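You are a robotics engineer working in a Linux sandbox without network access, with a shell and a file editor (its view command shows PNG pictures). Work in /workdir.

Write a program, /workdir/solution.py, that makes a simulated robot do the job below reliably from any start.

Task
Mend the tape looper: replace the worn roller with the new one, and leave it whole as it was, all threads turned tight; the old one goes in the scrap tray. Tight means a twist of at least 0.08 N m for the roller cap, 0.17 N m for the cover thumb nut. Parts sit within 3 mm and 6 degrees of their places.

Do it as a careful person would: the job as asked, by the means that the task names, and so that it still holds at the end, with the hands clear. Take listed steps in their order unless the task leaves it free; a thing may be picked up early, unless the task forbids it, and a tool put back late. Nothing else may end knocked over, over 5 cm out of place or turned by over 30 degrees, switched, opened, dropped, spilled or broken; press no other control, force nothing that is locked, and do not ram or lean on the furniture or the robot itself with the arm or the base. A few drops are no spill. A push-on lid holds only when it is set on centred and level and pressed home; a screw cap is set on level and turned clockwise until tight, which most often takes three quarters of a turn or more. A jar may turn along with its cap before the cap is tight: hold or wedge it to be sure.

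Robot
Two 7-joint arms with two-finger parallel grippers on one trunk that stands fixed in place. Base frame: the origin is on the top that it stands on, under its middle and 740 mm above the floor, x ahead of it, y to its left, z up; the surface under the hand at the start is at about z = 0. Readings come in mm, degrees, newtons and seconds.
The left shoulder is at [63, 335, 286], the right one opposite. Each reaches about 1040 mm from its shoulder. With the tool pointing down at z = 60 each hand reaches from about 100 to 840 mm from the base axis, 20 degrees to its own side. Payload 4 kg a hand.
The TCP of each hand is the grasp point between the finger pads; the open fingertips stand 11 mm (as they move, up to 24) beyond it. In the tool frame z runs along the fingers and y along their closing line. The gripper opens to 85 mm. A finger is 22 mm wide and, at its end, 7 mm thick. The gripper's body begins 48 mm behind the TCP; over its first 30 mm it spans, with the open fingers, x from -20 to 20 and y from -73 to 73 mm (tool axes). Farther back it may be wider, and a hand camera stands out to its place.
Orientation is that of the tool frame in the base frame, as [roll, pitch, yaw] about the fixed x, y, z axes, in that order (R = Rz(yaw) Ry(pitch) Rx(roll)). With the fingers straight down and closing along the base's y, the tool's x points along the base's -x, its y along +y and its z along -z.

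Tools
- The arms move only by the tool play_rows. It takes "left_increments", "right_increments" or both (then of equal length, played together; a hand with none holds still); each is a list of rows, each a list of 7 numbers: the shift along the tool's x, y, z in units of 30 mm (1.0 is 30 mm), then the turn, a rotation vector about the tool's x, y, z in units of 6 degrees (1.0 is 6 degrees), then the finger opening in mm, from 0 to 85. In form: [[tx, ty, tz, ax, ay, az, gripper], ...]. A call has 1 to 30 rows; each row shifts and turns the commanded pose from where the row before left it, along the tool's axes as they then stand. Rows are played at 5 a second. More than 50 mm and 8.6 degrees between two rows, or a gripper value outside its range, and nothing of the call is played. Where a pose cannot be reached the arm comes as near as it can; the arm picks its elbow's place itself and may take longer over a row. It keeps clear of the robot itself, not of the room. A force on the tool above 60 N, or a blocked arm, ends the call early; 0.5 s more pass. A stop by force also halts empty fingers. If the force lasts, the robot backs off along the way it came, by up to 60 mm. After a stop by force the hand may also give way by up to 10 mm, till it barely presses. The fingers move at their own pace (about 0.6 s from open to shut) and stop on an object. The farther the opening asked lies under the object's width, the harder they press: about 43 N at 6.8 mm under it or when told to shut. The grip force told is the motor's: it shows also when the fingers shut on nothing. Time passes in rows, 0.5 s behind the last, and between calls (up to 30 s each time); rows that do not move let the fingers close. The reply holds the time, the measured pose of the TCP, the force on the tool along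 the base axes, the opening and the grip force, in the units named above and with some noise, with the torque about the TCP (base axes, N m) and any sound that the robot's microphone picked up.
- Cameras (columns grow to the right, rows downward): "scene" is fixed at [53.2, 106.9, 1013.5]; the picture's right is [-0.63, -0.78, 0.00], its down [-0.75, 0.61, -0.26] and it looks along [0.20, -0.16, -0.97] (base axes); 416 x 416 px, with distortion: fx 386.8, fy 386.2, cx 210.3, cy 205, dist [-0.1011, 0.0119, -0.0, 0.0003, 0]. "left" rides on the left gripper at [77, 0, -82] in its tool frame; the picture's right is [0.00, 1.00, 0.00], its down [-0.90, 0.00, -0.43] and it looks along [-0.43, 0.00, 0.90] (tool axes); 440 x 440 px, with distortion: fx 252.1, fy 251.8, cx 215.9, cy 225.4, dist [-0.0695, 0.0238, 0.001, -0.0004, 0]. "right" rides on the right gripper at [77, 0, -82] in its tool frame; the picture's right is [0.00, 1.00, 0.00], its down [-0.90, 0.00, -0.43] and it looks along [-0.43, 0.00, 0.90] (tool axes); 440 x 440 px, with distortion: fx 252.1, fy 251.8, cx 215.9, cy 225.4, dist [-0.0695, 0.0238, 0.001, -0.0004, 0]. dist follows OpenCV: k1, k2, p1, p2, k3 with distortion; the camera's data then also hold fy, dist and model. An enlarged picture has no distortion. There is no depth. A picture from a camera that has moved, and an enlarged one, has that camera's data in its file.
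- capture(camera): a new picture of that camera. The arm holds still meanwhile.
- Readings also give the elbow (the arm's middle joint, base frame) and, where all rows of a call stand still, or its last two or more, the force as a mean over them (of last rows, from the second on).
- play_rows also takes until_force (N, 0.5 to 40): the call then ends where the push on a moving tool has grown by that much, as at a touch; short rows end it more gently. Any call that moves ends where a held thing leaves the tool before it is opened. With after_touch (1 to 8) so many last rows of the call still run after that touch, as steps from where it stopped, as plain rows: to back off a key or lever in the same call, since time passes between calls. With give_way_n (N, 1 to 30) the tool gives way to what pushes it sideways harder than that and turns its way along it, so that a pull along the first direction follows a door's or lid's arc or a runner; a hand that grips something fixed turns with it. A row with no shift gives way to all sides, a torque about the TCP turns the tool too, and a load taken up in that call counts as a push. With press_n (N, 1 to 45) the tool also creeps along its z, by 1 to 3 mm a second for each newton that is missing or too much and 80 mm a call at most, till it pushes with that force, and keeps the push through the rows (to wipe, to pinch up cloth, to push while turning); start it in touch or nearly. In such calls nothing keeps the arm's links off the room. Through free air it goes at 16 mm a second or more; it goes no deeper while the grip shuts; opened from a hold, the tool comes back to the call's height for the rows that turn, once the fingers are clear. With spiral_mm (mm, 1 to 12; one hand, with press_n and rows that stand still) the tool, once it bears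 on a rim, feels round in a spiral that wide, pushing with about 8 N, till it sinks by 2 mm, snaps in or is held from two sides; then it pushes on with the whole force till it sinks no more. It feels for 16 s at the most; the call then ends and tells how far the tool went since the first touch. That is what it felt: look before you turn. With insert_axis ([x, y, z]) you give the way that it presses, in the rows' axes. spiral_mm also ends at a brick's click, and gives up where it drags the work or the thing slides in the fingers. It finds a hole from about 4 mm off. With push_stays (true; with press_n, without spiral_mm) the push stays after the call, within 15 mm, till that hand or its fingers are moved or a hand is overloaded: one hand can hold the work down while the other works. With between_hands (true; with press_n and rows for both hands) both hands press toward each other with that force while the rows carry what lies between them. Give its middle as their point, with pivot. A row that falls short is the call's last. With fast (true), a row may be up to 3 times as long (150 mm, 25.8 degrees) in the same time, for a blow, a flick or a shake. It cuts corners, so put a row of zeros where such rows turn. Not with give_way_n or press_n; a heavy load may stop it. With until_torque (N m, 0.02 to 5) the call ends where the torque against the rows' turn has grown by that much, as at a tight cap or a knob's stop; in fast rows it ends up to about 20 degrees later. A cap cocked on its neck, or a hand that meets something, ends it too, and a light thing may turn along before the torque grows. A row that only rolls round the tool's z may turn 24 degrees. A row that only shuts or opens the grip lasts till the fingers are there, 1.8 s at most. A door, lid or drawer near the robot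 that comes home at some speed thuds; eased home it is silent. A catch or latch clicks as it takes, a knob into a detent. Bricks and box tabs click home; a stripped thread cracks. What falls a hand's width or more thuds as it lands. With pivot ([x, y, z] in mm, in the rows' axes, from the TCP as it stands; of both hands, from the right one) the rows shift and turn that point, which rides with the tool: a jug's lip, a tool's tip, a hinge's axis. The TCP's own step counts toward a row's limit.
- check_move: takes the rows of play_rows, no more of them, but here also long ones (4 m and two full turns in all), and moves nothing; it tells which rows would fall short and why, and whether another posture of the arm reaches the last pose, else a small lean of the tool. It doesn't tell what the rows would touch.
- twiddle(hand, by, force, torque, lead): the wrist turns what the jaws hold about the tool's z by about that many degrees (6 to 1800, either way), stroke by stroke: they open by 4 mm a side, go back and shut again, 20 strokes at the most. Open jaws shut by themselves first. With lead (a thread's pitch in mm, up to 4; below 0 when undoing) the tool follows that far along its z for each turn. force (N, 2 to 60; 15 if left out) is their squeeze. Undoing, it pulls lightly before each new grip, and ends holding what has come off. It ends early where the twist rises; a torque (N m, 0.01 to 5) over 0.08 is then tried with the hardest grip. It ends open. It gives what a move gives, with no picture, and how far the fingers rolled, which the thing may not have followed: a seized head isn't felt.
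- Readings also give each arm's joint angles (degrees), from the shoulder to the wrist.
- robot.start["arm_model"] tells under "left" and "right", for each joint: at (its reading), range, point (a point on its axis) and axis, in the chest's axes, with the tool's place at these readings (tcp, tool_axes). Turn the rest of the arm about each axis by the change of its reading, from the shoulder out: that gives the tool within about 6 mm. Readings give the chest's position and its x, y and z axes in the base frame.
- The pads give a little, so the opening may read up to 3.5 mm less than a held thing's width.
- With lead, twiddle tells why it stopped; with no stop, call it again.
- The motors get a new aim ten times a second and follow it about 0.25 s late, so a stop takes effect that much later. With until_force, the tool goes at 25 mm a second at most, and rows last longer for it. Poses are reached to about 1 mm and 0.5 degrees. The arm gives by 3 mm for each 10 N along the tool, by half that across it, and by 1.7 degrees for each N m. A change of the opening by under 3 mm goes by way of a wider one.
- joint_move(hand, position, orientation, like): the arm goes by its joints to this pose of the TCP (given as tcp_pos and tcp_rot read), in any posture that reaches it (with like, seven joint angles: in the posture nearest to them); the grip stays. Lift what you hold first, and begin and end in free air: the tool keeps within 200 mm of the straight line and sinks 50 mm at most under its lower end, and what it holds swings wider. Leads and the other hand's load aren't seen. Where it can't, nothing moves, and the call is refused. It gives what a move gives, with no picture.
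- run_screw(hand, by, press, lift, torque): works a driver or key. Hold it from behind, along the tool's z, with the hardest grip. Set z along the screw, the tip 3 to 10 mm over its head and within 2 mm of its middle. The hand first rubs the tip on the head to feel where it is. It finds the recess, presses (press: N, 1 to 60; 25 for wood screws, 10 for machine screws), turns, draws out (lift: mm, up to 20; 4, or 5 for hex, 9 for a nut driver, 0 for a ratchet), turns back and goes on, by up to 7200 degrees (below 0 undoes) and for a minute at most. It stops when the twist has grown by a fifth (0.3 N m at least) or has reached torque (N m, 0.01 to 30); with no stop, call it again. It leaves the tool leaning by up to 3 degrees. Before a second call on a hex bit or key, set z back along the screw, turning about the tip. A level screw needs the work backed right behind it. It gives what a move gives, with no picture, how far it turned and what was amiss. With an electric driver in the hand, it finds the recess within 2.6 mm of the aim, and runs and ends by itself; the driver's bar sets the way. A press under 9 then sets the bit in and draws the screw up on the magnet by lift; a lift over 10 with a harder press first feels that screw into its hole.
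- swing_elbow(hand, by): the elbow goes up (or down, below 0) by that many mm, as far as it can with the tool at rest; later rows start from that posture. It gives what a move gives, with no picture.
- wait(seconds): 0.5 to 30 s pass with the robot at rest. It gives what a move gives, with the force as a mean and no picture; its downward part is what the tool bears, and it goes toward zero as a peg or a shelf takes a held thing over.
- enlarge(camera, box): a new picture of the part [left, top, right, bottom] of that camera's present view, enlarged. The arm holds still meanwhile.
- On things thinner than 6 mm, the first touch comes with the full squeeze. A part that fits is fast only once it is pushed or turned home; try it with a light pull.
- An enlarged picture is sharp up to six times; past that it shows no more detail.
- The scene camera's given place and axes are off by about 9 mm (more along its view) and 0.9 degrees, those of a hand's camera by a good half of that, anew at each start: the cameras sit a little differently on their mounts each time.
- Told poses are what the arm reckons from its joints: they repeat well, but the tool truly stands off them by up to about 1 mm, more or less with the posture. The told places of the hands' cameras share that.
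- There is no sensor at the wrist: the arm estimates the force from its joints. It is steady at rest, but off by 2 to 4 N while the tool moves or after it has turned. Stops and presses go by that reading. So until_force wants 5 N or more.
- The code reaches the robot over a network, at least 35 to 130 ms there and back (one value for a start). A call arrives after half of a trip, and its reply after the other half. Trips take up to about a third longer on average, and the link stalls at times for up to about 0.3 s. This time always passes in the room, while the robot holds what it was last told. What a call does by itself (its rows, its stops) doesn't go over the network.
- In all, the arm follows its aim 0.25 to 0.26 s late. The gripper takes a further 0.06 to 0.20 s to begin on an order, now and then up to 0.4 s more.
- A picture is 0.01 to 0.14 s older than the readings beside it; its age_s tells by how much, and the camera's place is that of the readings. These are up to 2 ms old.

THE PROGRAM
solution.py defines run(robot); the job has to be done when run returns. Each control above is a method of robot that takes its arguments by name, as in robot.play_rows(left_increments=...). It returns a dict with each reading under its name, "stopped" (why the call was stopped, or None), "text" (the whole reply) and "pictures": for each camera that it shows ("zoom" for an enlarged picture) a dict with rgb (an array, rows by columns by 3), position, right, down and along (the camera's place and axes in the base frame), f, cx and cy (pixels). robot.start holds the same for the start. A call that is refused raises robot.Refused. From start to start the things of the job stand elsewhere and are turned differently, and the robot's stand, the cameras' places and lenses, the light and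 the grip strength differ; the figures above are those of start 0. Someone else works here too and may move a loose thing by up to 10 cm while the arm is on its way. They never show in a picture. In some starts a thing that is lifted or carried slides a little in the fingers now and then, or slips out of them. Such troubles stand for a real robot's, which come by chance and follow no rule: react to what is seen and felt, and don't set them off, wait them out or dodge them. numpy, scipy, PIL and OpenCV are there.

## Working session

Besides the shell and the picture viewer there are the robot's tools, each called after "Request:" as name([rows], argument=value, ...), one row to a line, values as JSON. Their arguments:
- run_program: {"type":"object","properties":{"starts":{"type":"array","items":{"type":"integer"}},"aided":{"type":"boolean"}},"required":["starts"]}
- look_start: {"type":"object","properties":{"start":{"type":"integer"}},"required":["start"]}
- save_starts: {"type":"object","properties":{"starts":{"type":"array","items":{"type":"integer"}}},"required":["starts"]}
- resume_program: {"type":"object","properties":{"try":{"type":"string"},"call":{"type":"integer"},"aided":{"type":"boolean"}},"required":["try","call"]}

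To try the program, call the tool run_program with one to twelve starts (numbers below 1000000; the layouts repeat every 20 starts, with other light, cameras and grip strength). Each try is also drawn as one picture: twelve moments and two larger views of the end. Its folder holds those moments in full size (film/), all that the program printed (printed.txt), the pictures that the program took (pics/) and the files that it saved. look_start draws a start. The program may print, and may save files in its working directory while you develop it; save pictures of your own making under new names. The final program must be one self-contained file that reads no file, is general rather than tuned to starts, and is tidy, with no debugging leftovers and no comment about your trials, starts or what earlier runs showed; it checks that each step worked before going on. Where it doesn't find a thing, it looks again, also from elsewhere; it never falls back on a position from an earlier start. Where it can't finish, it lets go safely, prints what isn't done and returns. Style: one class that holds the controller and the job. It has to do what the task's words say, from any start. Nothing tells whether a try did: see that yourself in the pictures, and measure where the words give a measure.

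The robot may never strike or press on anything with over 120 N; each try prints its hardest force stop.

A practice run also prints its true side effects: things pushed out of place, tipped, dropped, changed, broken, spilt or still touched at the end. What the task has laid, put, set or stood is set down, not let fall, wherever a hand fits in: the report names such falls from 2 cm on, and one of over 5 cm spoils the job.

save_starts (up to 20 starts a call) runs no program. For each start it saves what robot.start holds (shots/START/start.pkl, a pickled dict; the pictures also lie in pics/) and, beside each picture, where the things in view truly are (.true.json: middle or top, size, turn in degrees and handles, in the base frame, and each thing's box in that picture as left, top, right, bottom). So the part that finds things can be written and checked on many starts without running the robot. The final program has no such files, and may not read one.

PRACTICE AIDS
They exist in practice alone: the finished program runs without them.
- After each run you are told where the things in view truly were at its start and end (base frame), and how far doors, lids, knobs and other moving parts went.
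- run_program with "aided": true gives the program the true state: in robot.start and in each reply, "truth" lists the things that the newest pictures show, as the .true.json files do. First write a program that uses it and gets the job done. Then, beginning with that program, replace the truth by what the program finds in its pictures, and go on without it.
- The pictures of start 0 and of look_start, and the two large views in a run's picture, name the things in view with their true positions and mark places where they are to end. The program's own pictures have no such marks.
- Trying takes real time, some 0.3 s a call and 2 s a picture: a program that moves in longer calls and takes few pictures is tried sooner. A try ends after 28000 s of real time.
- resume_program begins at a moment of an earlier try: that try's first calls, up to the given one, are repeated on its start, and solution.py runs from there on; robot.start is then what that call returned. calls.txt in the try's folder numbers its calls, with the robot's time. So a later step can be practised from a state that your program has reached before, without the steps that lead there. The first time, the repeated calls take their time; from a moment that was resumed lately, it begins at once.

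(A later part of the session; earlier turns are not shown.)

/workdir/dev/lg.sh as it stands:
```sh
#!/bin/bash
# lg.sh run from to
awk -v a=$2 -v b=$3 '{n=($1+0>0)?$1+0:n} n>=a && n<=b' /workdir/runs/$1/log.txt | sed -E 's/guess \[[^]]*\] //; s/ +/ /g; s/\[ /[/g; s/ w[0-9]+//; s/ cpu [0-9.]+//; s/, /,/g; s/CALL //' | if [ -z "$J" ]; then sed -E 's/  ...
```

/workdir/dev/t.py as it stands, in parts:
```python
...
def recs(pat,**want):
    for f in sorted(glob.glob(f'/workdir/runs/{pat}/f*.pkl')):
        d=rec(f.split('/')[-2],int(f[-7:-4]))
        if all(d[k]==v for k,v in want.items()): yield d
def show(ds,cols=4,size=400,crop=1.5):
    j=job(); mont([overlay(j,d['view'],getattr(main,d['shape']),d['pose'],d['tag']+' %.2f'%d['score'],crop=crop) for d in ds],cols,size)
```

Request:
run_program(starts=[1,2,7,8,9,10,11,12,15,16,17,18], aided=true)

```text
start 1: the program ran to its end; ended at 1054 s after 662 calls; force stops 0; side effects: none; picture: runs/011_start1/film.png
truly, at the start (base frame, mm): new roller middle [320.0, -253.0, 17.0], turned 24.0 degrees; roller cover middle [270.0, 23.0, 109.0], turned -90.0 degrees; cover thumb nut middle [270.0, 102.0, 110.0], turned -90.0 degrees; cover thumb nut middle [270.0, -55.0, 110.0], turned -90.0 degrees; scrap tray top [405.0, 300.0, 13.0], turned -90.0 degrees; tape looper leaflet middle [613.0, 30.0, 133.0], turned -90.0 degrees; scrap tray middle [405.0, 300.0, 20.0], turned -90.0 degrees; tape looper middle [310.0, 30.0, 61.0], turned -90.0 degrees; repair project board middle [340.0, 30.0, 5.0], turned -90.0 degrees
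truly, at the end (base frame, mm): new roller middle [320.0, -253.0, 17.0], turned 24.0 degrees; roller cover middle [268.0, 23.0, 109.0], turned -90.0 degrees; cover thumb nut middle [225.0, 223.0, 17.0], turned 138.0 degrees; cover thumb nut middle [268.0, -55.0, 110.0], turned -126.0 degrees; scrap tray top [405.0, 300.0, 13.0], turned -90.0 degrees; tape looper middle [309.0, 30.0, 61.0], turned -90.0 degrees; repair project board middle [340.0, 30.0, 5.0], turned -90.0 degrees; tape looper leaflet middle [613.0, 30.0, 133.0], turned -90.0 degrees; scrap tray middle [405.0, 300.0, 20.0], turned -90.0 degrees
Setback: the right thumb nut was not found where the hand can get at it.

start 2: the program ran to its end; ended at 235 s after 291 calls; force stops 0; side effects: none; picture: runs/011_start2/film.png
truly, at the start (base frame, mm): new roller middle [194.0, -261.0, 17.0], turned -152.0 degrees; roller cover middle [270.0, -27.0, 109.0], turned -90.0 degrees; cover thumb nut middle [270.0, 52.0, 110.0], turned -90.0 degrees; cover thumb nut middle [270.0, -105.0, 110.0], turned -90.0 degrees; scrap tray top [405.0, 250.0, 13.0], turned -90.0 degrees; tape looper leaflet middle [613.0, -20.0, 133.0], turned -90.0 degrees; scrap tray middle [405.0, 250.0, 20.0], turned -90.0 degrees; tape looper middle [310.0, -20.0, 61.0], turned -90.0 degrees; repair project board middle [340.0, -20.0, 5.0], turned -90.0 degrees
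truly, at the end (base frame, mm): new roller middle [194.0, -261.0, 17.0], turned -152.0 degrees; roller cover middle [270.0, -27.0, 109.0], turned -90.0 degrees; cover thumb nut middle [270.0, 52.0, 110.0], turned -90.0 degrees; cover thumb nut middle [348.0, -210.0, 17.0], turned 140.0 degrees; scrap tray top [405.0, 250.0, 13.0], turned -90.0 degrees
Setback: the arm fell short of its aim.
Setback: the arm fell short of its aim.
Setback: the arm fell short of its aim.
Setback: the arm fell short of its aim.
Setback: the arm fell short of its aim.
Setback: the arm fell short of its aim.
Not done: take off the left thumb nut; take off the cover; take off the roller cap; put th

start 7: the program ran to its end; ended at 1026 s after 806 calls; force stops 0; side effects: none; picture: runs/011_start7/film.png
truly, at the start (base frame, mm): new roller middle [189.0, -242.0, 17.0], turned 137.0 degrees; roller cover middle [220.0, -27.0, 109.0], turned -90.0 degrees; cover thumb nut middle [220.0, 52.0, 110.0], turned -90.0 degrees; cover thumb nut middle [220.0, -105.0, 110.0], turned -90.0 degrees; scrap tray top [355.0, 250.0, 13.0], turned -90.0 degrees; tape looper leaflet middle [570.0, -10.0, 133.0], turned -91.0 degrees; tape looper middle [260.0, -20.0, 61.0], turned -90.0 degrees; repair project board middle [290.0, -20.0, 5.0], turned -90.0 degrees; scrap tray middle [355.0, 250.0, 20.0], turned -90.0 degrees
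truly, at the end (base frame, mm): new roller middle [289.0, -210.0, 17.0], turned 87.0 degrees; roller cover middle [371.0, -276.0, 20.0], turned -90.0 degrees; roller cap middle [213.0, 300.0, 16.0], turned -148.0 degrees; cover thumb nut middle [219.0, 235.0, 17.0], turned 145.0 degrees; cover thumb nut middle [220.0, 171.0, 17.0], turned 177.0 degrees; worn roller middle [353.0, 251.0, 21.0], turned -43.0 degrees; scrap tray top [355.0, 250.0, 13.0], turned -90.0 degrees
Setback: the new roller does not sit square in the fingers.
Setback: the new roller does not sit square in the fingers.
Setback: the new roller does not sit square in the fingers.
Setback: the new roller does not sit square in the fingers.
Setback: the new roller does not sit square in the fingers.
Setback: the new roller does not sit square in the fingers.
Not done: fit the new roller; screw the roller cap tight; put the cover back; screw the ri

start 8: the program ran to its end; ended at 961 s after 588 calls; force stops 0; side effects: none; picture: runs/011_start8/film.png
truly, at the start (base frame, mm): new roller middle [170.0, -157.0, 15.0], turned -29.0 degrees; roller cover middle [270.0, -77.0, 109.0], turned -90.0 degrees; cover thumb nut middle [270.0, 2.0, 110.0], turned -90.0 degrees; cover thumb nut middle [270.0, -155.0, 110.0], turned -90.0 degrees; scrap tray top [405.0, 200.0, 13.0], turned -90.0 degrees; tape looper leaflet middle [613.0, -70.0, 133.0], turned -90.0 degrees; scrap tray middle [405.0, 200.0, 20.0], turned -90.0 degrees; tape looper middle [310.0, -70.0, 61.0], turned -90.0 degrees; repair project board middle [340.0, -70.0, 5.0], turned -90.0 degrees
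truly, at the end (base frame, mm): new roller middle [132.0, -71.0, 8.0], turned -14.0 degrees; roller cover middle [367.0, -250.0, 61.0], turned -86.0 degrees; roller cap middle [265.0, -97.0, 89.0], turned -90.0 degrees; cover thumb nut middle [234.0, 141.0, 17.0], turned 176.0 degrees; cover thumb nut middle [358.0, -280.0, 17.0], turned 125.0 degrees; worn roller middle [265.0, -97.0, 75.0], turned -90.0 degrees; scrap tray top [405.0, 200.0, 13.0], turned -90.0 degrees
Setback: the new roller was not found where the hand can get at it.
Setback: the new roller was not found where the hand can get at it.
Setback: the cover left the fingers.
Setback: the cover was not found where the hand can get at it.
Setback: the cover was not found where the hand can get at it.
Setback: the cover was not found where the hand can get at it.
Setback: the cover was not found where the hand can get at it.
Setback: the cover was not found where the hand can get at it.
Not done: take off the cover; take off the roller cap; put the worn roller in the scrap tr

start 9: the program ran to its end; ended at 248 s after 196 calls; force stops 0; side effects: none; picture: runs/011_start9/film.png
truly, at the start (base frame, mm): new roller middle [246.0, -297.0, 17.0], turned 106.0 degrees; roller cover middle [220.0, -27.0, 109.0], turned -90.0 degrees; cover thumb nut middle [220.0, 52.0, 110.0], turned -90.0 degrees; cover thumb nut middle [220.0, -105.0, 110.0], turned -90.0 degrees; scrap tray top [355.0, 250.0, 13.0], turned -90.0 degrees; tape looper leaflet middle [569.0, 22.0, 133.0], turned -89.0 degrees; tape looper middle [260.0, -20.0, 61.0], turned -90.0 degrees; repair project board middle [290.0, -20.0, 5.0], turned -90.0 degrees; scrap tray middle [355.0, 250.0, 20.0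], turned -90.0 degrees
truly, at the end (base frame, mm): new roller middle [246.0, -297.0, 17.0], turned 106.0 degrees; roller cover middle [220.0, -26.0, 109.0], turned -90.0 degrees; cover thumb nut middle [220.0, 52.0, 110.0], turned -90.0 degrees; cover thumb nut middle [343.0, -209.0, 17.0], turned 127.0 degrees; scrap tray top [355.0, 250.0, 13.0], turned -90.0 degrees
Setback: the arm fell short of its aim.
Setback: the arm fell short of its aim.
Setback: the arm fell short of its aim.
Setback: the arm fell short of its aim.
Setback: the arm fell short of its aim.
Setback: the arm fell short of its aim.
Not done: take off the left thumb nut; take off the cover; take off the roller cap; put th

start 10: the program ran to its end; ended at 977 s after 532 calls; force stops 0; side effects: none; picture: runs/011_start10/film.png
truly, at the start (base frame, mm): new roller middle [274.0, -130.0, 17.0], turned 124.0 degrees; roller cover middle [220.0, 23.0, 109.0], turned -90.0 degrees; cover thumb nut middle [220.0, 102.0, 110.0], turned -90.0 degrees; cover thumb nut middle [220.0, -55.0, 110.0], turned -90.0 degrees; scrap tray top [355.0, 300.0, 13.0], turned -90.0 degrees; scrap tray middle [355.0, 300.0, 20.0], turned -90.0 degrees; tape looper leaflet middle [570.0, 34.0, 133.0], turned -90.0 degrees; tape looper middle [260.0, 30.0, 61.0], turned -90.0 degrees; repair project board middle [290.0, 30.0, 5.0], turned -90.0 degrees
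truly, at the end (base frame, mm): new roller middle [214.0, 6.0, 75.0], turned 145.0 degrees; roller cover middle [220.0, 24.0, 109.0], turned -90.0 degrees; cover thumb nut middle [219.0, 102.0, 110.0], turned -127.0 degrees; cover thumb nut middle [219.0, -55.0, 110.0], turned -145.0 degrees; worn roller middle [354.0, 299.0, 21.0], turned -45.0 degrees; scrap tray top [355.0, 301.0, 13.0], turned -90.0 degrees
The tape looper is mended.

start 11: the program ran to its end; ended at 967 s after 542 calls; force stops 0; side effects: none; picture: runs/011_start11/film.png
truly, at the start (base frame, mm): new roller middle [182.0, -155.0, 17.0], turned -56.0 degrees; roller cover middle [270.0, 23.0, 109.0], turned -90.0 degrees; cover thumb nut middle [270.0, 102.0, 110.0], turned -90.0 degrees; cover thumb nut middle [270.0, -55.0, 110.0], turned -90.0 degrees; scrap tray top [405.0, 300.0, 13.0], turned -90.0 degrees; scrap tray middle [405.0, 300.0, 20.0], turned -90.0 degrees; tape looper middle [310.0, 30.0, 61.0], turned -90.0 degrees; repair project board middle [340.0, 30.0, 5.0], turned -90.0 degrees; tape looper leaflet middle [613.0, 30.0, 133.0], turned -90.0 degrees
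truly, at the end (base frame, mm): roller cover middle [270.0, 21.0, 109.0], turned -90.0 degrees; cover thumb nut middle [269.0, 100.0, 110.0], turned -111.0 degrees; cover thumb nut middle [269.0, -57.0, 110.0], turned -126.0 degrees; worn roller middle [407.0, 299.0, 21.0], turned -133.0 degrees; scrap tray top [405.0, 300.0, 13.0], turned -90.0 degrees
The tape looper is mended.

start 12: the program ran to its end; ended at 241 s after 195 calls; force stops 0; side effects: none; picture: runs/011_start12/film.png
truly, at the start (base frame, mm): new roller middle [281.0, -227.0, 17.0], turned 160.0 degrees; roller cover middle [220.0, -27.0, 109.0], turned -90.0 degrees; cover thumb nut middle [220.0, 52.0, 110.0], turned -90.0 degrees; cover thumb nut middle [220.0, -105.0, 110.0], turned -90.0 degrees; scrap tray top [355.0, 250.0, 13.0], turned -90.0 degrees; tape looper leaflet middle [563.0, -20.0, 133.0], turned -90.0 degrees; tape looper middle [260.0, -20.0, 61.0], turned -90.0 degrees; scrap tray middle [355.0, 250.0, 20.0], turned -90.0 degrees; repair project board middle [290.0, -20.0, 5.0], turned -90.0 degrees
truly, at the end (base frame, mm): new roller middle [281.0, -227.0, 17.0], turned 160.0 degrees; roller cover middle [220.0, -27.0, 109.0], turned -90.0 degrees; cover thumb nut middle [220.0, 52.0, 110.0], turned -90.0 degrees; cover thumb nut middle [368.0, -284.0, 17.0], turned 115.0 degrees; scrap tray top [355.0, 250.0, 13.0], turned -90.0 degrees
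Setback: the arm fell short of its aim.
Setback: the arm fell short of its aim.
Setback: the arm fell short of its aim.
Setback: the arm fell short of its aim.
Setback: the arm fell short of its aim.
Setback: the arm fell short of its aim.
Not done: take off the left thumb nut; take off the cover; take off the roller cap; put th

start 15: the program ran to its end; ended at 228 s after 232 calls; force stops 0; side effects: none; picture: runs/011_start15/film.png
truly, at the start (base frame, mm): new roller middle [221.0, -327.0, 17.0], turned 76.0 degrees; roller cover middle [270.0, -76.0, 109.0], turned -90.0 degrees; cover thumb nut middle [270.0, 2.0, 110.0], turned -90.0 degrees; cover thumb nut middle [270.0, -155.0, 110.0], turned -90.0 degrees; scrap tray top [405.0, 200.0, 13.0], turned -90.0 degrees; tape looper middle [310.0, -70.0, 61.0], turned -90.0 degrees; scrap tray middle [405.0, 200.0, 20.0], turned -90.0 degrees; repair project board middle [340.0, -70.0, 5.0], turned -90.0 degrees; tape looper leaflet middle [624.0, -100.0, 133.0], turned -90.0 degrees
truly, at the end (base frame, mm): new roller middle [221.0, -327.0, 17.0], turned 76.0 degrees; roller cover middle [270.0, -77.0, 109.0], turned -90.0 degrees; cover thumb nut middle [270.0, 2.0, 110.0], turned -90.0 degrees; cover thumb nut middle [359.0, -420.0, 17.0], turned 124.0 degrees; scrap tray top [405.0, 200.0, 13.0], turned -90.0 degrees
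Setback: the arm fell short of its aim.
Setback: the arm fell short of its aim.
Setback: the arm fell short of its aim.
Setback: the arm fell short of its aim.
Setback: the arm fell short of its aim.
Setback: the arm fell short of its aim.
Not done: take off the left thumb nut; take off the cover; take off the roller cap; put th

start 16: the program ran to its end; ended at 930 s after 565 calls; force stops 0; side effects: none; picture: runs/011_start16/film.png
truly, at the start (base frame, mm): new roller middle [181.0, -91.0, 17.0], turned -94.0 degrees; roller cover middle [270.0, -77.0, 109.0], turned -90.0 degrees; cover thumb nut middle [270.0, 2.0, 110.0], turned -90.0 degrees; cover thumb nut middle [270.0, -155.0, 110.0], turned -90.0 degrees; scrap tray top [405.0, 200.0, 13.0], turned -90.0 degrees; scrap tray middle [405.0, 200.0, 20.0], turned -90.0 degrees; tape looper leaflet middle [617.0, -37.0, 133.0], turned -90.0 degrees; tape looper middle [310.0, -70.0, 61.0], turned -90.0 degrees; repair project board middle [340.0, -70.0, 5.0], turned -90.0 degrees
truly, at the end (base frame, mm): roller cover middle [271.0, -78.0, 109.0], turned -90.0 degrees; cover thumb nut middle [270.0, 0.0, 110.0], turned -104.0 degrees; cover thumb nut middle [271.0, -156.0, 110.0], turned -128.0 degrees; worn roller middle [406.0, 199.0, 21.0], turned -142.0 degrees; scrap tray top [405.0, 200.0, 13.0], turned -90.0 degrees
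Setback: the left thumb nut left the fingers.
Setback: the arm was stopped (stopped in row 1 (right hand): the held thing left the tool;
Setback: the left thumb nut does not slide on.
Setback: the left thumb nut does not slide on.
Setback: the left thumb nut does not slide on.
Setback: the fingers did not close on the left thumb nut.
Not done: screw the left thumb nut tight; see that the worn roller is still in the tray.

start 17: the program ran to its end; ended at 1091 s after 803 calls; force stops 0; side effects: none; picture: runs/011_start17/film.png
truly, at the start (base frame, mm): new roller middle [263.0, -211.0, 17.0], turned -17.0 degrees; roller cover middle [220.0, -27.0, 109.0], turned -90.0 degrees; cover thumb nut middle [220.0, 52.0, 110.0], turned -90.0 degrees; cover thumb nut middle [220.0, -105.0, 110.0], turned -90.0 degrees; scrap tray top [355.0, 250.0, 13.0], turned -90.0 degrees; tape looper leaflet middle [563.0, -20.0, 133.0], turned -90.0 degrees; scrap tray middle [355.0, 250.0, 20.0], turned -90.0 degrees; tape looper middle [260.0, -20.0, 61.0], turned -90.0 degrees; repair project board middle [290.0, -20.0, 5.0], turned -90.0 degrees
truly, at the end (base frame, mm): new roller middle [248.0, -274.0, 17.0], turned 48.0 degrees; roller cover middle [369.0, -277.0, 20.0], turned -90.0 degrees; roller cap middle [199.0, 301.0, 16.0], turned -126.0 degrees; cover thumb nut middle [220.0, 233.0, 17.0], turned 145.0 degrees; cover thumb nut middle [220.0, 170.0, 17.0], turned 176.0 degrees; worn roller middle [354.0, 251.0, 21.0], turned -43.0 degrees; scrap tray top [355.0, 250.0, 13.0], turned -90.0 degrees
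Setback: the new roller does not sit square in the fingers.
Setback: the new roller does not sit square in the fingers.
Setback: the new roller does not sit square in the fingers.
Setback: the new roller does not sit square in the fingers.
Setback: the new roller does not sit square in the fingers.
Setback: the new roller does not sit square in the fingers.
Not done: fit the new roller; screw the roller cap tight; put the cover back; screw the ri

start 18: the program ran to its end; ended at 560 s after 350 calls; force stops 0; side effects: none; picture: runs/011_start18/film.png
truly, at the start (base frame, mm): new roller middle [148.0, -244.0, 17.0], turned -11.0 degrees; roller cover middle [220.0, -27.0, 109.0], turned -90.0 degrees; cover thumb nut middle [220.0, 52.0, 110.0], turned -90.0 degrees; cover thumb nut middle [220.0, -105.0, 110.0], turned -90.0 degrees; scrap tray top [355.0, 250.0, 13.0], turned -90.0 degrees; tape looper leaflet middle [563.0, -20.0, 133.0], turned -90.0 degrees; scrap tray middle [355.0, 250.0, 20.0], turned -90.0 degrees; tape looper middle [260.0, -20.0, 61.0], turned -90.0 degrees; repair project board middle [290.0, -20.0, 5.0], turned -90.0 degrees
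truly, at the end (base frame, mm): new roller middle [217.0, -45.0, 75.0], turned 155.0 degrees; roller cover middle [369.0, -277.0, 20.0], turned -90.0 degrees; roller cap middle [186.0, 303.0, 16.0], turned -159.0 degrees; cover thumb nut middle [224.0, 237.0, 17.0], turned 147.0 degrees; cover thumb nut middle [221.0, 171.0, 17.0], turned 158.0 degrees; worn roller middle [355.0, 249.0, 21.0], turned -133.0 degrees; scrap tray top [355.0, 250.0, 13.0], turned -90.0 degrees
Setback: the arm fell short of its aim.
Setback: the arm fell short of its aim.
Setback: the arm fell short of its aim.
Setback: the arm fell short of its aim.
Setback: the arm fell short of its aim.
Setback: the arm fell short of its aim.
Not done: screw the roller cap tight; put the cover back; screw the right thumb nut tight;
```

```bash
cd /workdir; cat runs/011_start1/exp.txt | tr '\n' '|'; echo; grep -l -i -E "crack" runs/011*/log.txt; for s in 2 9 12 15 18; do echo "== $s"; grep "out of reach" runs/011_start$s/log.txt | head -2 | sed -E 's/ +/ /g; s/ F \[.* J / J /' | cut -c1-440; done
```

```text
roller cap [-90.0]|squeeze 2 4.9 [-90.0]|squeeze 2.5 7.1 [-90.0]|squeeze 3 9.0 [-90.0]|squeeze 3.5 11.0 [-90.0]|squeeze 4 12.8 [-90.0]|squeeze 4.5 14.8 [-90.0]|loosened [20.0]|twiddle 0 [-80.0]|twiddle 0 [-82.0]|loosened [29.0]|twiddle 1 [-87.0]|twiddle 1 [-89.0]|squeeze 4 12.9 [-90.0]|squeeze 4.5 14.8 [-90.0]|squeeze 5 16.7 [-90.0]|squeeze 5.5 16.8 [-90.0]|squeeze 6 20.1 [-90.0]|squeeze 6.5 21.0 [-90.0]|squeeze 7 21.0 [-90.0]|squeeze None 36.3 [-90.0]|until 0.2 True -0.5 [-90.0]|until 0.3 True -1.0 [-90.0]|until 0.4 True -2.6 [-90.0]|until 0.5 False -19.4 [-90.0]|until 0.6 False -19.1 [-90.0]|right thumb nut [-63.0]|squeeze 2 5.3 [-88.0]|squeeze 2.5 3.8 [-93.0]|squeeze 3 7.6 [-100.0]|squeeze 3.5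 10.7 [-103.0]|squeeze 4 14.4 [-107.0]|squeeze 4.5 14.6 [-108.0]|loosened [2.0]|twiddle 0 [-107.0]|twiddle 0 [-116.0]|loosened [-5.0]|twiddle 1 [-115.0]|twiddle 1 [-119.0]|squeeze 4 12.3 [-119.0]|squeeze 4.5 12.6 [-119.0]|squeeze 5 13.7 [-119.0]|squeeze 5.5 16.6 [-120.0]|squeeze 6 17.4 [-120.0]|squeeze 6.5 20.0 [-120.0]|squeeze 7 21.4 [-120.0]|squeeze None 35.6 [-123.0]|until 0.2 True -0.9 [-123.0]|until 0.3 True -15.0 [-123.0]|until 0.4 True -17.9 [-124.0]|until 0.5 False -19.2 [-126.0]|until 0.6 False -19.2 [-126.0]|
== 2
208 CALL take_off/fetch/approach/leads/travel/move t 205.6 w548 [294.2 -28.5 260.5 0.1 0.1 -99.9] J [175, -36, 93, 102, 37, 78, -10] right hand out of reach, approached as far as the arm can: row 6 (row 6: joint 1 at its end (1 is at the shoulder); short by 17.0 mm and 2.0 degrees)
224 CALL take_off/fetch/approach/leads/travel/move t 210.4 w558 [294.5 -27. 261. 0.4 -0.3 -99.9] J [175, -35, 94, 102, 36, 77, -9] right hand out of reach, approached as far as the arm can: row 1 (row 1: joint 1 at its end (1 is at the shoulder); short by 29.0 mm and 4.0 degrees)
== 9
113 CALL take_off/fetch/approach/leads/travel/move t 213.7 w540 [258.4 -30.5 258.9 0.2 0.2 -95.6] J [175, -34, 90, 106, 34, 76, -10] right hand out of reach, approached as far as the arm can: row 6 (row 6: joint 1 at its end (1 is at the shoulder); short by 21.0 mm and 3.0 degrees)
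129 CALL take_off/fetch/approach/leads/travel/move t 219.5 w551 [257.7 -29.5 259.6 0.5 -0.2 -95.6] J [175, -32, 91, 107, 34, 75, -9] right hand out of reach, approached as far as the arm can: row 1 (row 1: joint 1 at its end (1 is at the shoulder); short by 32.0 mm and 4.0 degrees)
== 12
112 CALL take_off/fetch/approach/leads/travel/move t 209.1 w483 [255.2 -29. 268.1 0.1 0.2 -96.3] J [175, -31, 92, 105, 32, 76, -8] right hand out of reach, approached as far as the arm can: row 8 (row 8: joint 1 at its end (1 is at the shoulder); short by 15.0 mm and 2.0 degrees)
128 CALL take_off/fetch/approach/leads/travel/move t 214.3 w494 [255.7 -28.1 269.6 0.3 -0.1 -96. ] J [175, -32, 91, 105, 33, 76, -9] right hand out of reach, approached as far as the arm can: row 1 (row 1: joint 1 at its end (1 is at the shoulder); short by 30.0 mm and 5.0 degrees)
== 15
149 CALL take_off/fetch/approach/leads/travel/move t 201.6 w480 [274.4 -23.7 292.2 -0. -0.1 -94.7] J [176, -32, 91, 100, 32, 81, -4] right hand out of reach, approached as far as the arm can: row 12 (row 12: joint 1 at its end (1 is at the shoulder); short by 27.0 mm and 4.0 degrees
165 CALL take_off/fetch/approach/leads/travel/move t 205.9 w489 [275.2 -22.2 293.3 0.5 -0.4 -94.7] J [175, -34, 88, 100, 35, 82, -7] right hand out of reach, approached as far as the arm can: row 1 (row 1: joint 1 at its end (1 is at the shoulder); short by 25.0 mm and 3.0 degrees)
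== 18
325 CALL fit/sight_post/travel/move t 535.1 w1068 [190.4 286.2 168.7 0.1 0. -66.5] J [60, 59, -53, 52, 43, 84, 14] right hand out of reach, approached as far as the arm can: row 1 (row 1: the arm would meet the other arm; short by 12.0 mm and 3.0 degrees)
328 CALL fit/sight_post/travel/move t 537.0 w1073 [190.5 286.2 168.4 0.1 0. -66.6] J [60, 59, -53, 52, 43, 84, 14] right hand out of reach, approached as far as the arm can: row 1 (row 1: the arm would meet the other arm; short by 28.0 mm and 8.0 degrees)
```

```bash
cd /workdir; grep -h CHECK runs/011*/log.txt | sed -E 's/.*\(row [0-9]+: //; s/[0-9.]+ mm and [0-9.]+ degrees//' | sort | uniq -c | sort -rn | head -8 | cut -c1-170; for s in 7 17; do grep -E "HELD|EXAM new" runs/011_start$s/log.txt | sed -E 's/ +/ /g' | head -9 | cut -c1-130; done; n=$(grep -m1 HELD runs/011_start17/log.txt | cut -d' ' -f1); W=170 dev/lg.sh 011_start17 $((n-5)) $((n+18)) | grep -v -E "FIND|HELD|fingers"
```

```text
    117 joint 1 at its end (1 is at the shoulder); short by ; another posture of the arm reaches 
     76 joint 1 at its end (1 is at the shoulder); short by ; another posture of the arm reaches the 
     72 joint 1 at its end (1 is at the shoulder); short by ; another posture of the arm reaches the last pose)
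     35 joint 1 at its end (1 is at the shoulder); short by ; another posture of the arm reaches
     30 joint 1 at its end (1 is at the shoulder); short by ; another posture of the arm reac
     25 joint 1 at its end (1 is at the shoulder); short by ; another posture of the arm reaches the l
     24 joint 1 at its end (1 is at the shoulder); short by ; another posture of the arm reaches the la
     24 joint 1 at its end (1 is at the shoulder); short by ; another posture of the arm reaches t
25 EXAM new roller scene [ 187.67 -240.27 16.6 0.11 0.04 0. ] 0.88
26 EXAM new roller scene [ 192.72 -454.9 7.61 53.16 2.42 270. ] 0.28
27 EXAM new roller scene [ 234. -126. 65.6 -0. 0. 0. ] 0.00
28 EXAM new roller scene [ 104.69 -347.51 7.6 -0.01 -0.02 0. ] 0.15
29 EXAM new roller scene [72.88 -7.82 7.6 0.06 -0. -0. ] 0.19
30 EXAM new roller scene [ 71.79 -38.09 7.6 -0. 0. -0. ] 0.11
31 EXAM new roller scene [ 203. -498.39 8.11 50.31 11.52 285. ] 0.21
35 EXAM new roller right [ 187.49 -242.3 16.6 -0.06 0.07 0. ] 0.91
254 EXAM new roller right [ 187.31 -242.53 16.6 -0.07 0.04 0. ] 0.92
25 EXAM new roller scene [ 263.14 -211.69 16.6 -0.14 0.03 -0. ] 0.89
26 EXAM new roller scene [ 192. -462. 7.6 -0. 0. 0. ] 0.00
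27 EXAM new roller scene [169.06 429.04 7.6 0.05 -0.03 0. ] 0.13
28 EXAM new roller scene [188.29 464.71 12.57 90.45 -3.2 270. ] 0.19
29 EXAM new roller scene [ 191.98 -514.53 7.3 46.71 9.81 285. ] 0.21
30 EXAM new roller scene [463.16 154.32 12.28 -1.33 -96.11 180. ] 0.17
31 EXAM new roller scene [443.68 48.34 7.62 0. -0. 0. ] 0.10
35 EXAM new roller right [ 263.38 -209.59 16.6 0.15 0.08 0. ] 0.92
261 EXAM new roller right [ 263.73 -209.76 16.6 0.14 0.09 0. ] 0.92
263 fit/fetch_square/fetch/descend/settle/move t 486.2 [266.6 -210.1 59.2 2.7 11.7 -192.7] F [-1.4,1.6,0.0] Tz 0.02 g 42.3 0.0 
264 fit/fetch_square/fetch/descend/move until_force=9 t 487.8 [267.1 -210.2 36.7 2.7 11.7 -192.7] F [-0.3,0.4,0.4] Tz -0.03 g 42.3 0.1 
265 fit/fetch_square/fetch/descend/settle/move t 488.8 [267.3 -210.2 37.1 2.7 11.7 -192.7] F [-0.7,0.0,0.2] Tz -0.08 g 42.3 0.1 
267 fit/fetch_square/fetch/move until_force=10 t 492.0 [267. -209.6 64.2 2.7 11.6 -192.7] F [0.3,0.0,0.2] Tz -0.15 g 31.6 38.5 
269 fit/fetch_square/park/travel/move t 493.9 [266.7 -210.2 168. 2.7 11.7 -192.7] F [1.3,-0.8,-0.3] Tz -0.13 g 31.6 39.1 
272 fit/fetch_square/park/set_down/travel/move t 496.8 [290.9 -271.4 168.1 -7.8 7.6 -134.4] F [0.1,-0.7,0.0] Tz -0.17 g 31.6 38.3 
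273 fit/fetch_square/park/set_down/travel/move t 498.2 [290.6 -270.5 53.5 -7.8 7.6 -134.5] F [1.4,-1.8,0.2] Tz -0.13 g 31.6 39.0 
274 fit/fetch_square/park/set_down/lower/move until_force=6.0 t 501.0 [290.9 -270.5 36.8 -7.8 7.6 -134.5] F [0.3,0.0,0.5] Tz -0.2 g 31.6 38.8 stopped in row 11 (right han
276 fit/fetch_square/park/set_down/move t 503.5 [290.6 -270.4 78.5 -7.8 7.6 -134.5] F [-0.3,0.2,-2.6] Tz -0.12 g 41.2 0.0 
279 fit/fetch_square/fetch/approach/travel/move t 506.0 [290.4 -270.5 168. -7.7 7.4 -134.5] F [-0.3,0.1,0.9] Tz -0.18 g 48.4 0.0 
280 fit/fetch_square/fetch/approach/travel/move t 507.0 [289.9 -269.4 167.4 -8.6 8.4 -134.5] F [0.0,0.9,0.3] Tz -0.11 g 48.4 0.1 
281 fit/fetch_square/fetch/approach/travel/move t 508.4 [289.1 -268.7 79. -8.6 8.4 -134.5] F [-1.8,1.5,-0.5] Tz 0.04 g 48.4 0.1 
282 EXAM new roller right [288.94 -271.72 16.6 0.02 0.05 0. ] 0.91
284 fit/fetch_square/fetch/descend/settle/move t 510.9 [290.5 -268.2 58.9 -8.6 8.4 -134.5] F [-1.4,-1.5,-0.4] Tz -0.19 g 42.3 0.1 
285 fit/fetch_square/fetch/descend/settle/move t 512.0 [292. -269.6 58.9 -8.6 8.4 -134.5] F [-1.4,0.3,0.1] Tz -0.16 g 42.3 0.1 
286 fit/fetch_square/fetch/descend/settle/move t 513.0 [290.8 -269.4 59.1 -8.6 8.4 -134.5] F [-1.3,0.8,0.4] Tz 0.01 g 42.3 0.0 
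```

```bash
cd /workdir; grep -E "EXAM.* 0\.[4-9].$|PRINT|STEP|CHECK" runs/011_start8/log.txt | sed -E 's/ +/ /g; s/CHECK.*\(row [0-9]+: /CHECK /' | cut -c1-110 | awk '$2=="CHECK"{if(p=="CHECK"){c++;next}} {if(c)print "  +"c; c=0; print; p=$2}' | head -34; n=$(grep -B1 -m1 "cover left" runs/011_start8/log.txt | head -1| cut -d' ' -f1); W=200 dev/lg.sh 011_start8 $((n-5)) $((n+8)) | grep -v -E "fingers t|CHECK"; cp runs/011_start8/film/$(ls runs/011_start8/film | tail -1) /tmp/e.png; ls runs/011_start8/film | tr '\n' ' '
```

```text
0 STEP clear_view t 0.0 looper None
4 STEP survey t 11.7 looper None
21 STEP approach new roller t 37.2 looper [270.54 -77.04 0. -0. 0. 0.08]
25 EXAM new roller scene [ 171.73 -158.55 12.48 0.25 -32.05 195. ] 0.90
34 EXAM new roller right [ 167.95 -158.06 11.23 -0.08 -31.56 195. ] 0.86
35 EXAM new roller right [ 233.61 -186.75 72.26 93.72 0.08 270. ] 0.51
36 EXAM new roller right [ 265.59 -532.21 13.24 -38.48 -81.51 150. ] 0.51
37 EXAM new roller right [ 67.54 -318.27 14.58 -86.87 -24.21 105. ] 0.40
39 EXAM new roller right [ 117.01 -341.62 12.49 -83.64 -33.91 105. ] 0.44
48 EXAM new roller right [ 169.04 -160.06 11.94 -0.17 -31.71 165. ] 0.86
51 EXAM new roller right [ 406.58 -330.7 21.38 8.47 -89.49 180. ] 0.48
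52 EXAM new roller right [ 101.82 -312.77 12.3 -58.81 -68.33 135. ] 0.42
54 EXAM new roller right [ 390.29 -406.23 17.04 40.36 -11.84 255. ] 0.53
69 EXAM new roller right [ 472.08 -101.13 21.53 32.02 -84.21 195. ] 0.57
71 EXAM new roller right [ 167.02 -131.12 12.97 -43.02 -79.26 150. ] 0.44
72 EXAM new roller right [ 154.4 -154.44 12.35 -42.94 -79.29 150. ] 0.40
82 EXAM new roller right [ 162.54 -119.88 11.05 -0.16 42.16 0. ] 0.43
86 EXAM new roller right [ 60.39 -439.64 12.72 89.31 9.41 285. ] 0.51
87 EXAM new roller right [ 104.47 -453.96 13.15 88.68 14.59 285. ] 0.42
88 EXAM new roller right [ 216.39 -639.8 11.71 -61.1 -66.1 135. ] 0.41
PRINT Setback: the new roller was not found where the hand can get at it.
102 EXAM new roller scene [ 171.71 -158.55 12.77 0.28 -32.04 180. ] 0.89
113 EXAM new roller right [ 263.61 -530.26 13.54 -38.56 -81.18 150. ] 0.48
117 EXAM new roller right [ 251.38 -183.18 21.86 93.84 0.16 270. ] 0.40
125 EXAM new roller right [ 169.6 -159.66 13.12 -0.14 -31.88 195. ] 0.85
127 EXAM new roller right [ 406.34 -330.24 19.97 8.2 -89.74 180. ] 0.50
129 EXAM new roller right [ 106.47 -395.25 12.59 47.6 76.16 330. ] 0.41
130 EXAM new roller right [ 388.72 -405.13 16.67 40.47 -12.24 255. ] 0.47
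131 EXAM new roller right [ 100.21 -312.07 13.21 -59.01 -68.19 135. ] 0.49
146 EXAM new roller right [ 469.55 -100.48 21.58 31.94 -83.92 195. ] 0.49
147 EXAM new roller right [ 192.61 -267.99 22.72 25.48 86.29 345. ] 0.42
150 EXAM new roller right [ 161.28 -151.33 12.75 37.2 82.47 345. ] 0.48
163 EXAM new roller right [ 73.8 -436.84 14.52 89.4 11.31 285. ] 0.40
164 EXAM new roller right [ 106.57 -452.48 12.75 88.82 14.09 285. ] 0.42
340 take_off/fetch/move until_force=10 t 536.0 [269.9 -79.4 157.7 0.3 -0.1 -89.6] F [1.2,1.7,-1.6] Tz -0.2 g 16.0 42.8 
341 take_off/park/travel/move t 537.1 [269.9 -79.5 169.3 0.3 -0.1 -89.6] F [0.6,-0.5,-1.5] Tz -0.18 g 16.0 42.5 
344 take_off/park/set_down/travel/move t 540.0 [425.4 -330. 169.1 0.6 0.1 -89.6] F [-1.6,0.6,-0.1] Tz -0.05 g 0.0 33.5 stopped in row 8 (right hand): the held thing left the tool
PRINT Setback: the cover left the fingers.
345 back_off/move t 540.8 [425.2 -329.8 169.2 0.5 0.1 -89.6] F [-1.3,1.0,0.5] Tz -0.08 g 0.0 33.3 
348 take_off/fetch/approach/travel/move t 543.0 [424.8 -328.6 168. 0. -0. -89.6] F [1.0,-0.6,0.7] Tz -0.12 g 32.0 0.1 
349 take_off/fetch/approach/travel/move t 544.3 [425.5 -329.1 110.9 0.1 0. -89.6] F [-1.3,0.4,-1.6] Tz 0.01 g 32.0 0.0 
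350 FIND 197 examine COVER 5 -> [432.48 -337.55 10.82 -0. -0.05 -3.48] score 0.12 
350 EXAM cover right [432.48 -337.55 10.82 -0. -0.05 -3.48] 0.12
351 take_off/fetch/approach/leads/travel/move t 545.6 [424.6 -329.2 168.1 0. -0.2 -89.6] F [0.0,-0.9,-2.6] Tz -0.24 g 32.0 0.1 
352 take_off/fetch/approach/leads/travel/move t 548.1 [425. -328.6 300.4 -0.1 -0.1 -149.1] F [0.3,-1.4,-1.2] Tz -0.1 g 32.0 0.0 
00_0s.png 01_42s.png 02_87s.png 03_138s.png 04_216s.png 05_339s.png 06_510s.png 07_569s.png 08_658s.png 09_739s.png 10_864s.png 11_961s.png 
```

```bash
cd /workdir; n=$(grep -B1 -m1 "nut left" runs/011_start16/log.txt | head -1| cut -d' ' -f1); W=170 dev/lg.sh 011_start16 $((n-2)) $((n+6)) | grep -v -E "fingers t|CHECK|EXAM"; echo; n=$(grep -B1 -m1 "arm was stopped" runs/011_start16/log.txt | head -1| cut -d' ' -f1); W=190 dev/lg.sh 011_start16 $((n-3)) $((n+30)) | grep -v -E "fingers t|CHECK|settle|EXAM"; python3 - <<'E'
import sys; sys.path.insert(0,'/workdir/dev')
from t import *
ds=[d for d in recs('011_start8',shape='COVER')]
show(ds[1:5],4,400,None)
E
```

```text
448 fit/fetch_square/fetch/move until_force=10 t 791.1 [269.9 118.8 64. -0.2 0.1 -84.6] F [-0.8,-0.4,0.8] Tz -0.11 g 24.4 43.4 
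449 FIND 64 sight_held NUT 1 -> [270.01 119. 44.8 -0.1 0.15 -0.1 ] score 0.78 [('mb nut',[270.0,119.0,45.0],0)]
449 FIND 65 sight_held NUT 35 -> [270.01 119.13 44.95 -0.02 0.16 -0.1 ] score 0.80 [('mb nut',[270.0,119.0,45.0],0)]
449 HELD left thumb nut [0.12 0. -19.5 0.09 0.21 84.5 ] -> [-0.26 0.16 -19.2 -0.06 0.12 84.5 ]
450 fit/sight_post/travel/move t 792.6 [270.1 118.6 168.7 -0.1 0.1 -84.6] F [0.6,-1.1,1.1] Tz -0.08 g 0.0 32.2 heard: thud
PRINT Setback: the left thumb nut left the fingers.
451 back_off/move t 793.6 [269.9 119.1 168.3 -0.2 0.1 -84.5] F [0.6,-0.6,1.9] Tz 0.03 g 0.0 35.5 stopped in row 1 (right hand): the held thing left the tool
PRINT Setback: the arm was stopped (stopped in row 1 (right hand): the held thing left the tool; the commanded pose is now the measured one).
452 back_off/move t 794.3 [269.9 119.1 168.3 -0.2 0.1 -84.5] F [1.0,-0.4,2.1] Tz 0.01 g 0.0 35.5 
455 fit/fetch_square/fetch/approach/travel/move t 796.8 [269.9 119.1 168.3 -0.2 0.1 -84.5] F [0.7,-0.8,1.6] Tz 0.0 g 41.2 0.0 
456 fit/fetch_square/fetch/approach/travel/move t 798.1 [270.3 118.6 78.6 -0.1 0.1 -84.5] F [0.2,0.4,0.9] Tz -0.09 g 41.2 0.2 

448 fit/fetch_square/fetch/move until_force=10 t 791.1 [269.9 118.8 64. -0.2 0.1 -84.6] F [-0.8,-0.4,0.8] Tz -0.11 g 24.4 43.4 
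449 FIND 64 sight_held NUT 1 -> [270.01 119. 44.8 -0.1 0.15 -0.1 ] score 0.78 [('mb nut',[270.0,119.0,45.0],0)]
449 FIND 65 sight_held NUT 35 -> [270.01 119.13 44.95 -0.02 0.16 -0.1 ] score 0.80 [('mb nut',[270.0,119.0,45.0],0)]
449 HELD left thumb nut [0.12 0. -19.5 0.09 0.21 84.5 ] -> [-0.26 0.16 -19.2 -0.06 0.12 84.5 ]
450 fit/sight_post/travel/move t 792.6 [270.1 118.6 168.7 -0.1 0.1 -84.6] F [0.6,-1.1,1.1] Tz -0.08 g 0.0 32.2 heard: thud
PRINT Setback: the left thumb nut left the fingers.
451 back_off/move t 793.6 [269.9 119.1 168.3 -0.2 0.1 -84.5] F [0.6,-0.6,1.9] Tz 0.03 g 0.0 35.5 stopped in row 1 (right hand): the held thing left the tool
PRINT Setback: the arm was stopped (stopped in row 1 (right hand): the held thing left the tool; the commanded pose is now the measured one).
452 back_off/move t 794.3 [269.9 119.1 168.3 -0.2 0.1 -84.5] F [1.0,-0.4,2.1] Tz 0.01 g 0.0 35.5 
455 fit/fetch_square/fetch/approach/travel/move t 796.8 [269.9 119.1 168.3 -0.2 0.1 -84.5] F [0.7,-0.8,1.6] Tz 0.0 g 41.2 0.0 
456 fit/fetch_square/fetch/approach/travel/move t 798.1 [270.3 118.6 78.6 -0.1 0.1 -84.5] F [0.2,0.4,0.9] Tz -0.09 g 41.2 0.2 
457 FIND 66 examine NUT 1 -> [269.29 107.08 17.18 0.04 0.02 0. ] score 0.12 
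457 FIND 67 examine NUT 87 -> [267.87 121.14 21.95 0.44 -90.05 180. ] score 0.22 
457 FIND 68 examine NUT_UNDER 15 -> [261.72 117.71 23.54 25.05 84.61 345. ] score 0.23 
458 fit/fetch_square/fetch/approach/leads/travel/move t 800.0 [270.5 118.5 169. 0.1 0. -84.6] F [-1.3,-1.6,0.2] Tz -0.08 g 41.2 0.1 
459 fit/fetch_square/fetch/approach/leads/travel/move t 801.5 [270.2 118.6 300.7 -0. 0. -84.6] F [0.9,0.5,0.3] Tz 0.06 g 41.2 0.0 
460 SPOTS [234. 117. 17.] [273. -201. 17.] [144. -96. 8.] [267. -288. 17.] [132. -378. 8.] [411. -138. 17.] [195. -51. 17.]
461 FIND 69 examine NUT 1 -> [234.71 117.11 14.99 0.15 -0.06 0. ] score 0.77 [('mb nut',[234.0,118.0,17.0],180)]
462 FIND 70 examine NUT 1 -> [272.62 -206.33 16.78 0.04 0.03 0. ] score 0.15 
462 FIND 71 examine NUT 87 -> [268.32 -191.93 22.6 -0.02 -88.64 180. ] score 0.75 
462 FIND 72 examine NUT_UNDER 15 -> [263.31 -192.92 21.51 -0.01 91.39 0. ] score 0.62 
463 FIND 73 examine NUT 1 -> [135.27 -110.87 8.17 -0.05 -0.01 0. ] score 0.13 
463 FIND 74 examine NUT 87 -> [145.87 -95.68 13.31 32.94 83.7 345. ] score 0.76 
463 FIND 75 examine NUT_UNDER 15 -> [144.64 -95.37 14.26 42.87 81.87 330. ] score 0.31 
464 FIND 76 examine NUT 1 -> [267.4 -276. 17.01 -0.04 -0.01 -0. ] score 0.22 
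464 FIND 77 examine NUT 82 -> [280.2 -279.28 22.23 -6.19 91.75 0. ] score 0.49 
464 FIND 78 examine NUT_UNDER 20 -> [251.82 -272.2 22.1 2.18 -88.81 180. ] score 0.38 
465 FIND 79 examine NUT 1 -> [131.37 -376.09 8.1 0.02 -0.02 -0. ] score 0.12 
465 FIND 80 examine NUT 81 -> [120.32 -361.34 11.32 -21.96 -84.72 165. ] score 0.33 
465 FIND 81 examine NUT_UNDER 21 -> [134.82 -369.19 13.03 21.47 88.19 345. ] score 0.35 
466 FIND 82 examine NUT 1 -> [398.15 -129.26 17.1 0.01 -0. -0. ] score 0.22 
466 FIND 83 examine NUT 87 -> [400.59 -123.83 21.77 -36.63 82.4 30. ] score 0.75 
466 FIND 84 examine NUT_UNDER 15 -> [406.5 -124.82 21.41 36.42 -82.17 210. ] score 0.52 
467 FIND 85 examine NUT 1 -> [199.22 -62.17 17.08 0. 0.03 -0. ] score 0.15 
467 FIND 86 examine NUT 87 -> [183.25 -63.57 21.85 25.91 86.14 345. ] score 0.74 
467 FIND 87 examine NUT_UNDER 15 -> [183.22 -61.65 24.26 -27.89 -85.69 165. ] score 0.67 
469 fit/fetch_square/fetch/approach/travel/move t 808.2 [234.2 117. 168.5 0. -0.2 -80.9] F [-1.1,-1.8,1.5] Tz -0.02 g 41.2 0.2 
470 fit/fetch_square/fetch/approach/travel/move t 809.6 [234.6 117.2 78.8 0.1 -0.1 -81. ] F [0.3,-1.2,1.6] Tz 0.04 g 41.2 0.0 
471 FIND 88 examine NUT 1 -> [234.64 117.6 12.35 0.19 0.02 0. ] score 0.70 [('mb nut',[234.0,118.0,17.0],180)]
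474 fit/fetch_square/fetch/descend/move until_force=9 t 813.4 [234.8 117.1 32.3 0. -0.1 -80.9] F [1.0,-0.9,-0.3] Tz -0.05 g 35.2 0.1 
478 fit/fetch_square/fetch/move until_force=10 t 818.4 [234.6 118. 58.5 0.1 -0.1 -81. ] F [-1.1,-0.4,-2.1] Tz -0.15 g 24.8 43.6 
479 FIND 89 sight_held NUT 1 -> [234.82 118.15 37.67 0.18 -0.16 -0. ] score 0.59 [('mb nut',[235.0,118.0,43.0],180)]
479 FIND 90 sight_held NUT 35 -> [234.82 118.03 37.51 0.08 -0.18 0. ] score 0.61 [('mb nut',[235.0,118.0,43.0],180)]
479 HELD left thumb nut [0.12 0. -20.55 0.01 0.09 81. ] -> [-0.08 0.2 -20.84 0.08 0.05 81. ]
480 fit/sight_post/travel/move t 819.9 [234.5 117.2 168.9 0.1 -0.1 -81. ] F [0.0,-0.5,2.0] Tz -0.06 g 24.0 43.2 
481 fit/sight_post/travel/move t 823.2 [270.4 0.1 190.9 -0.1 0.1 23.1] F [-5.7,-1.8,0.6] Tz -0.39 g 24.0 43.7 
```

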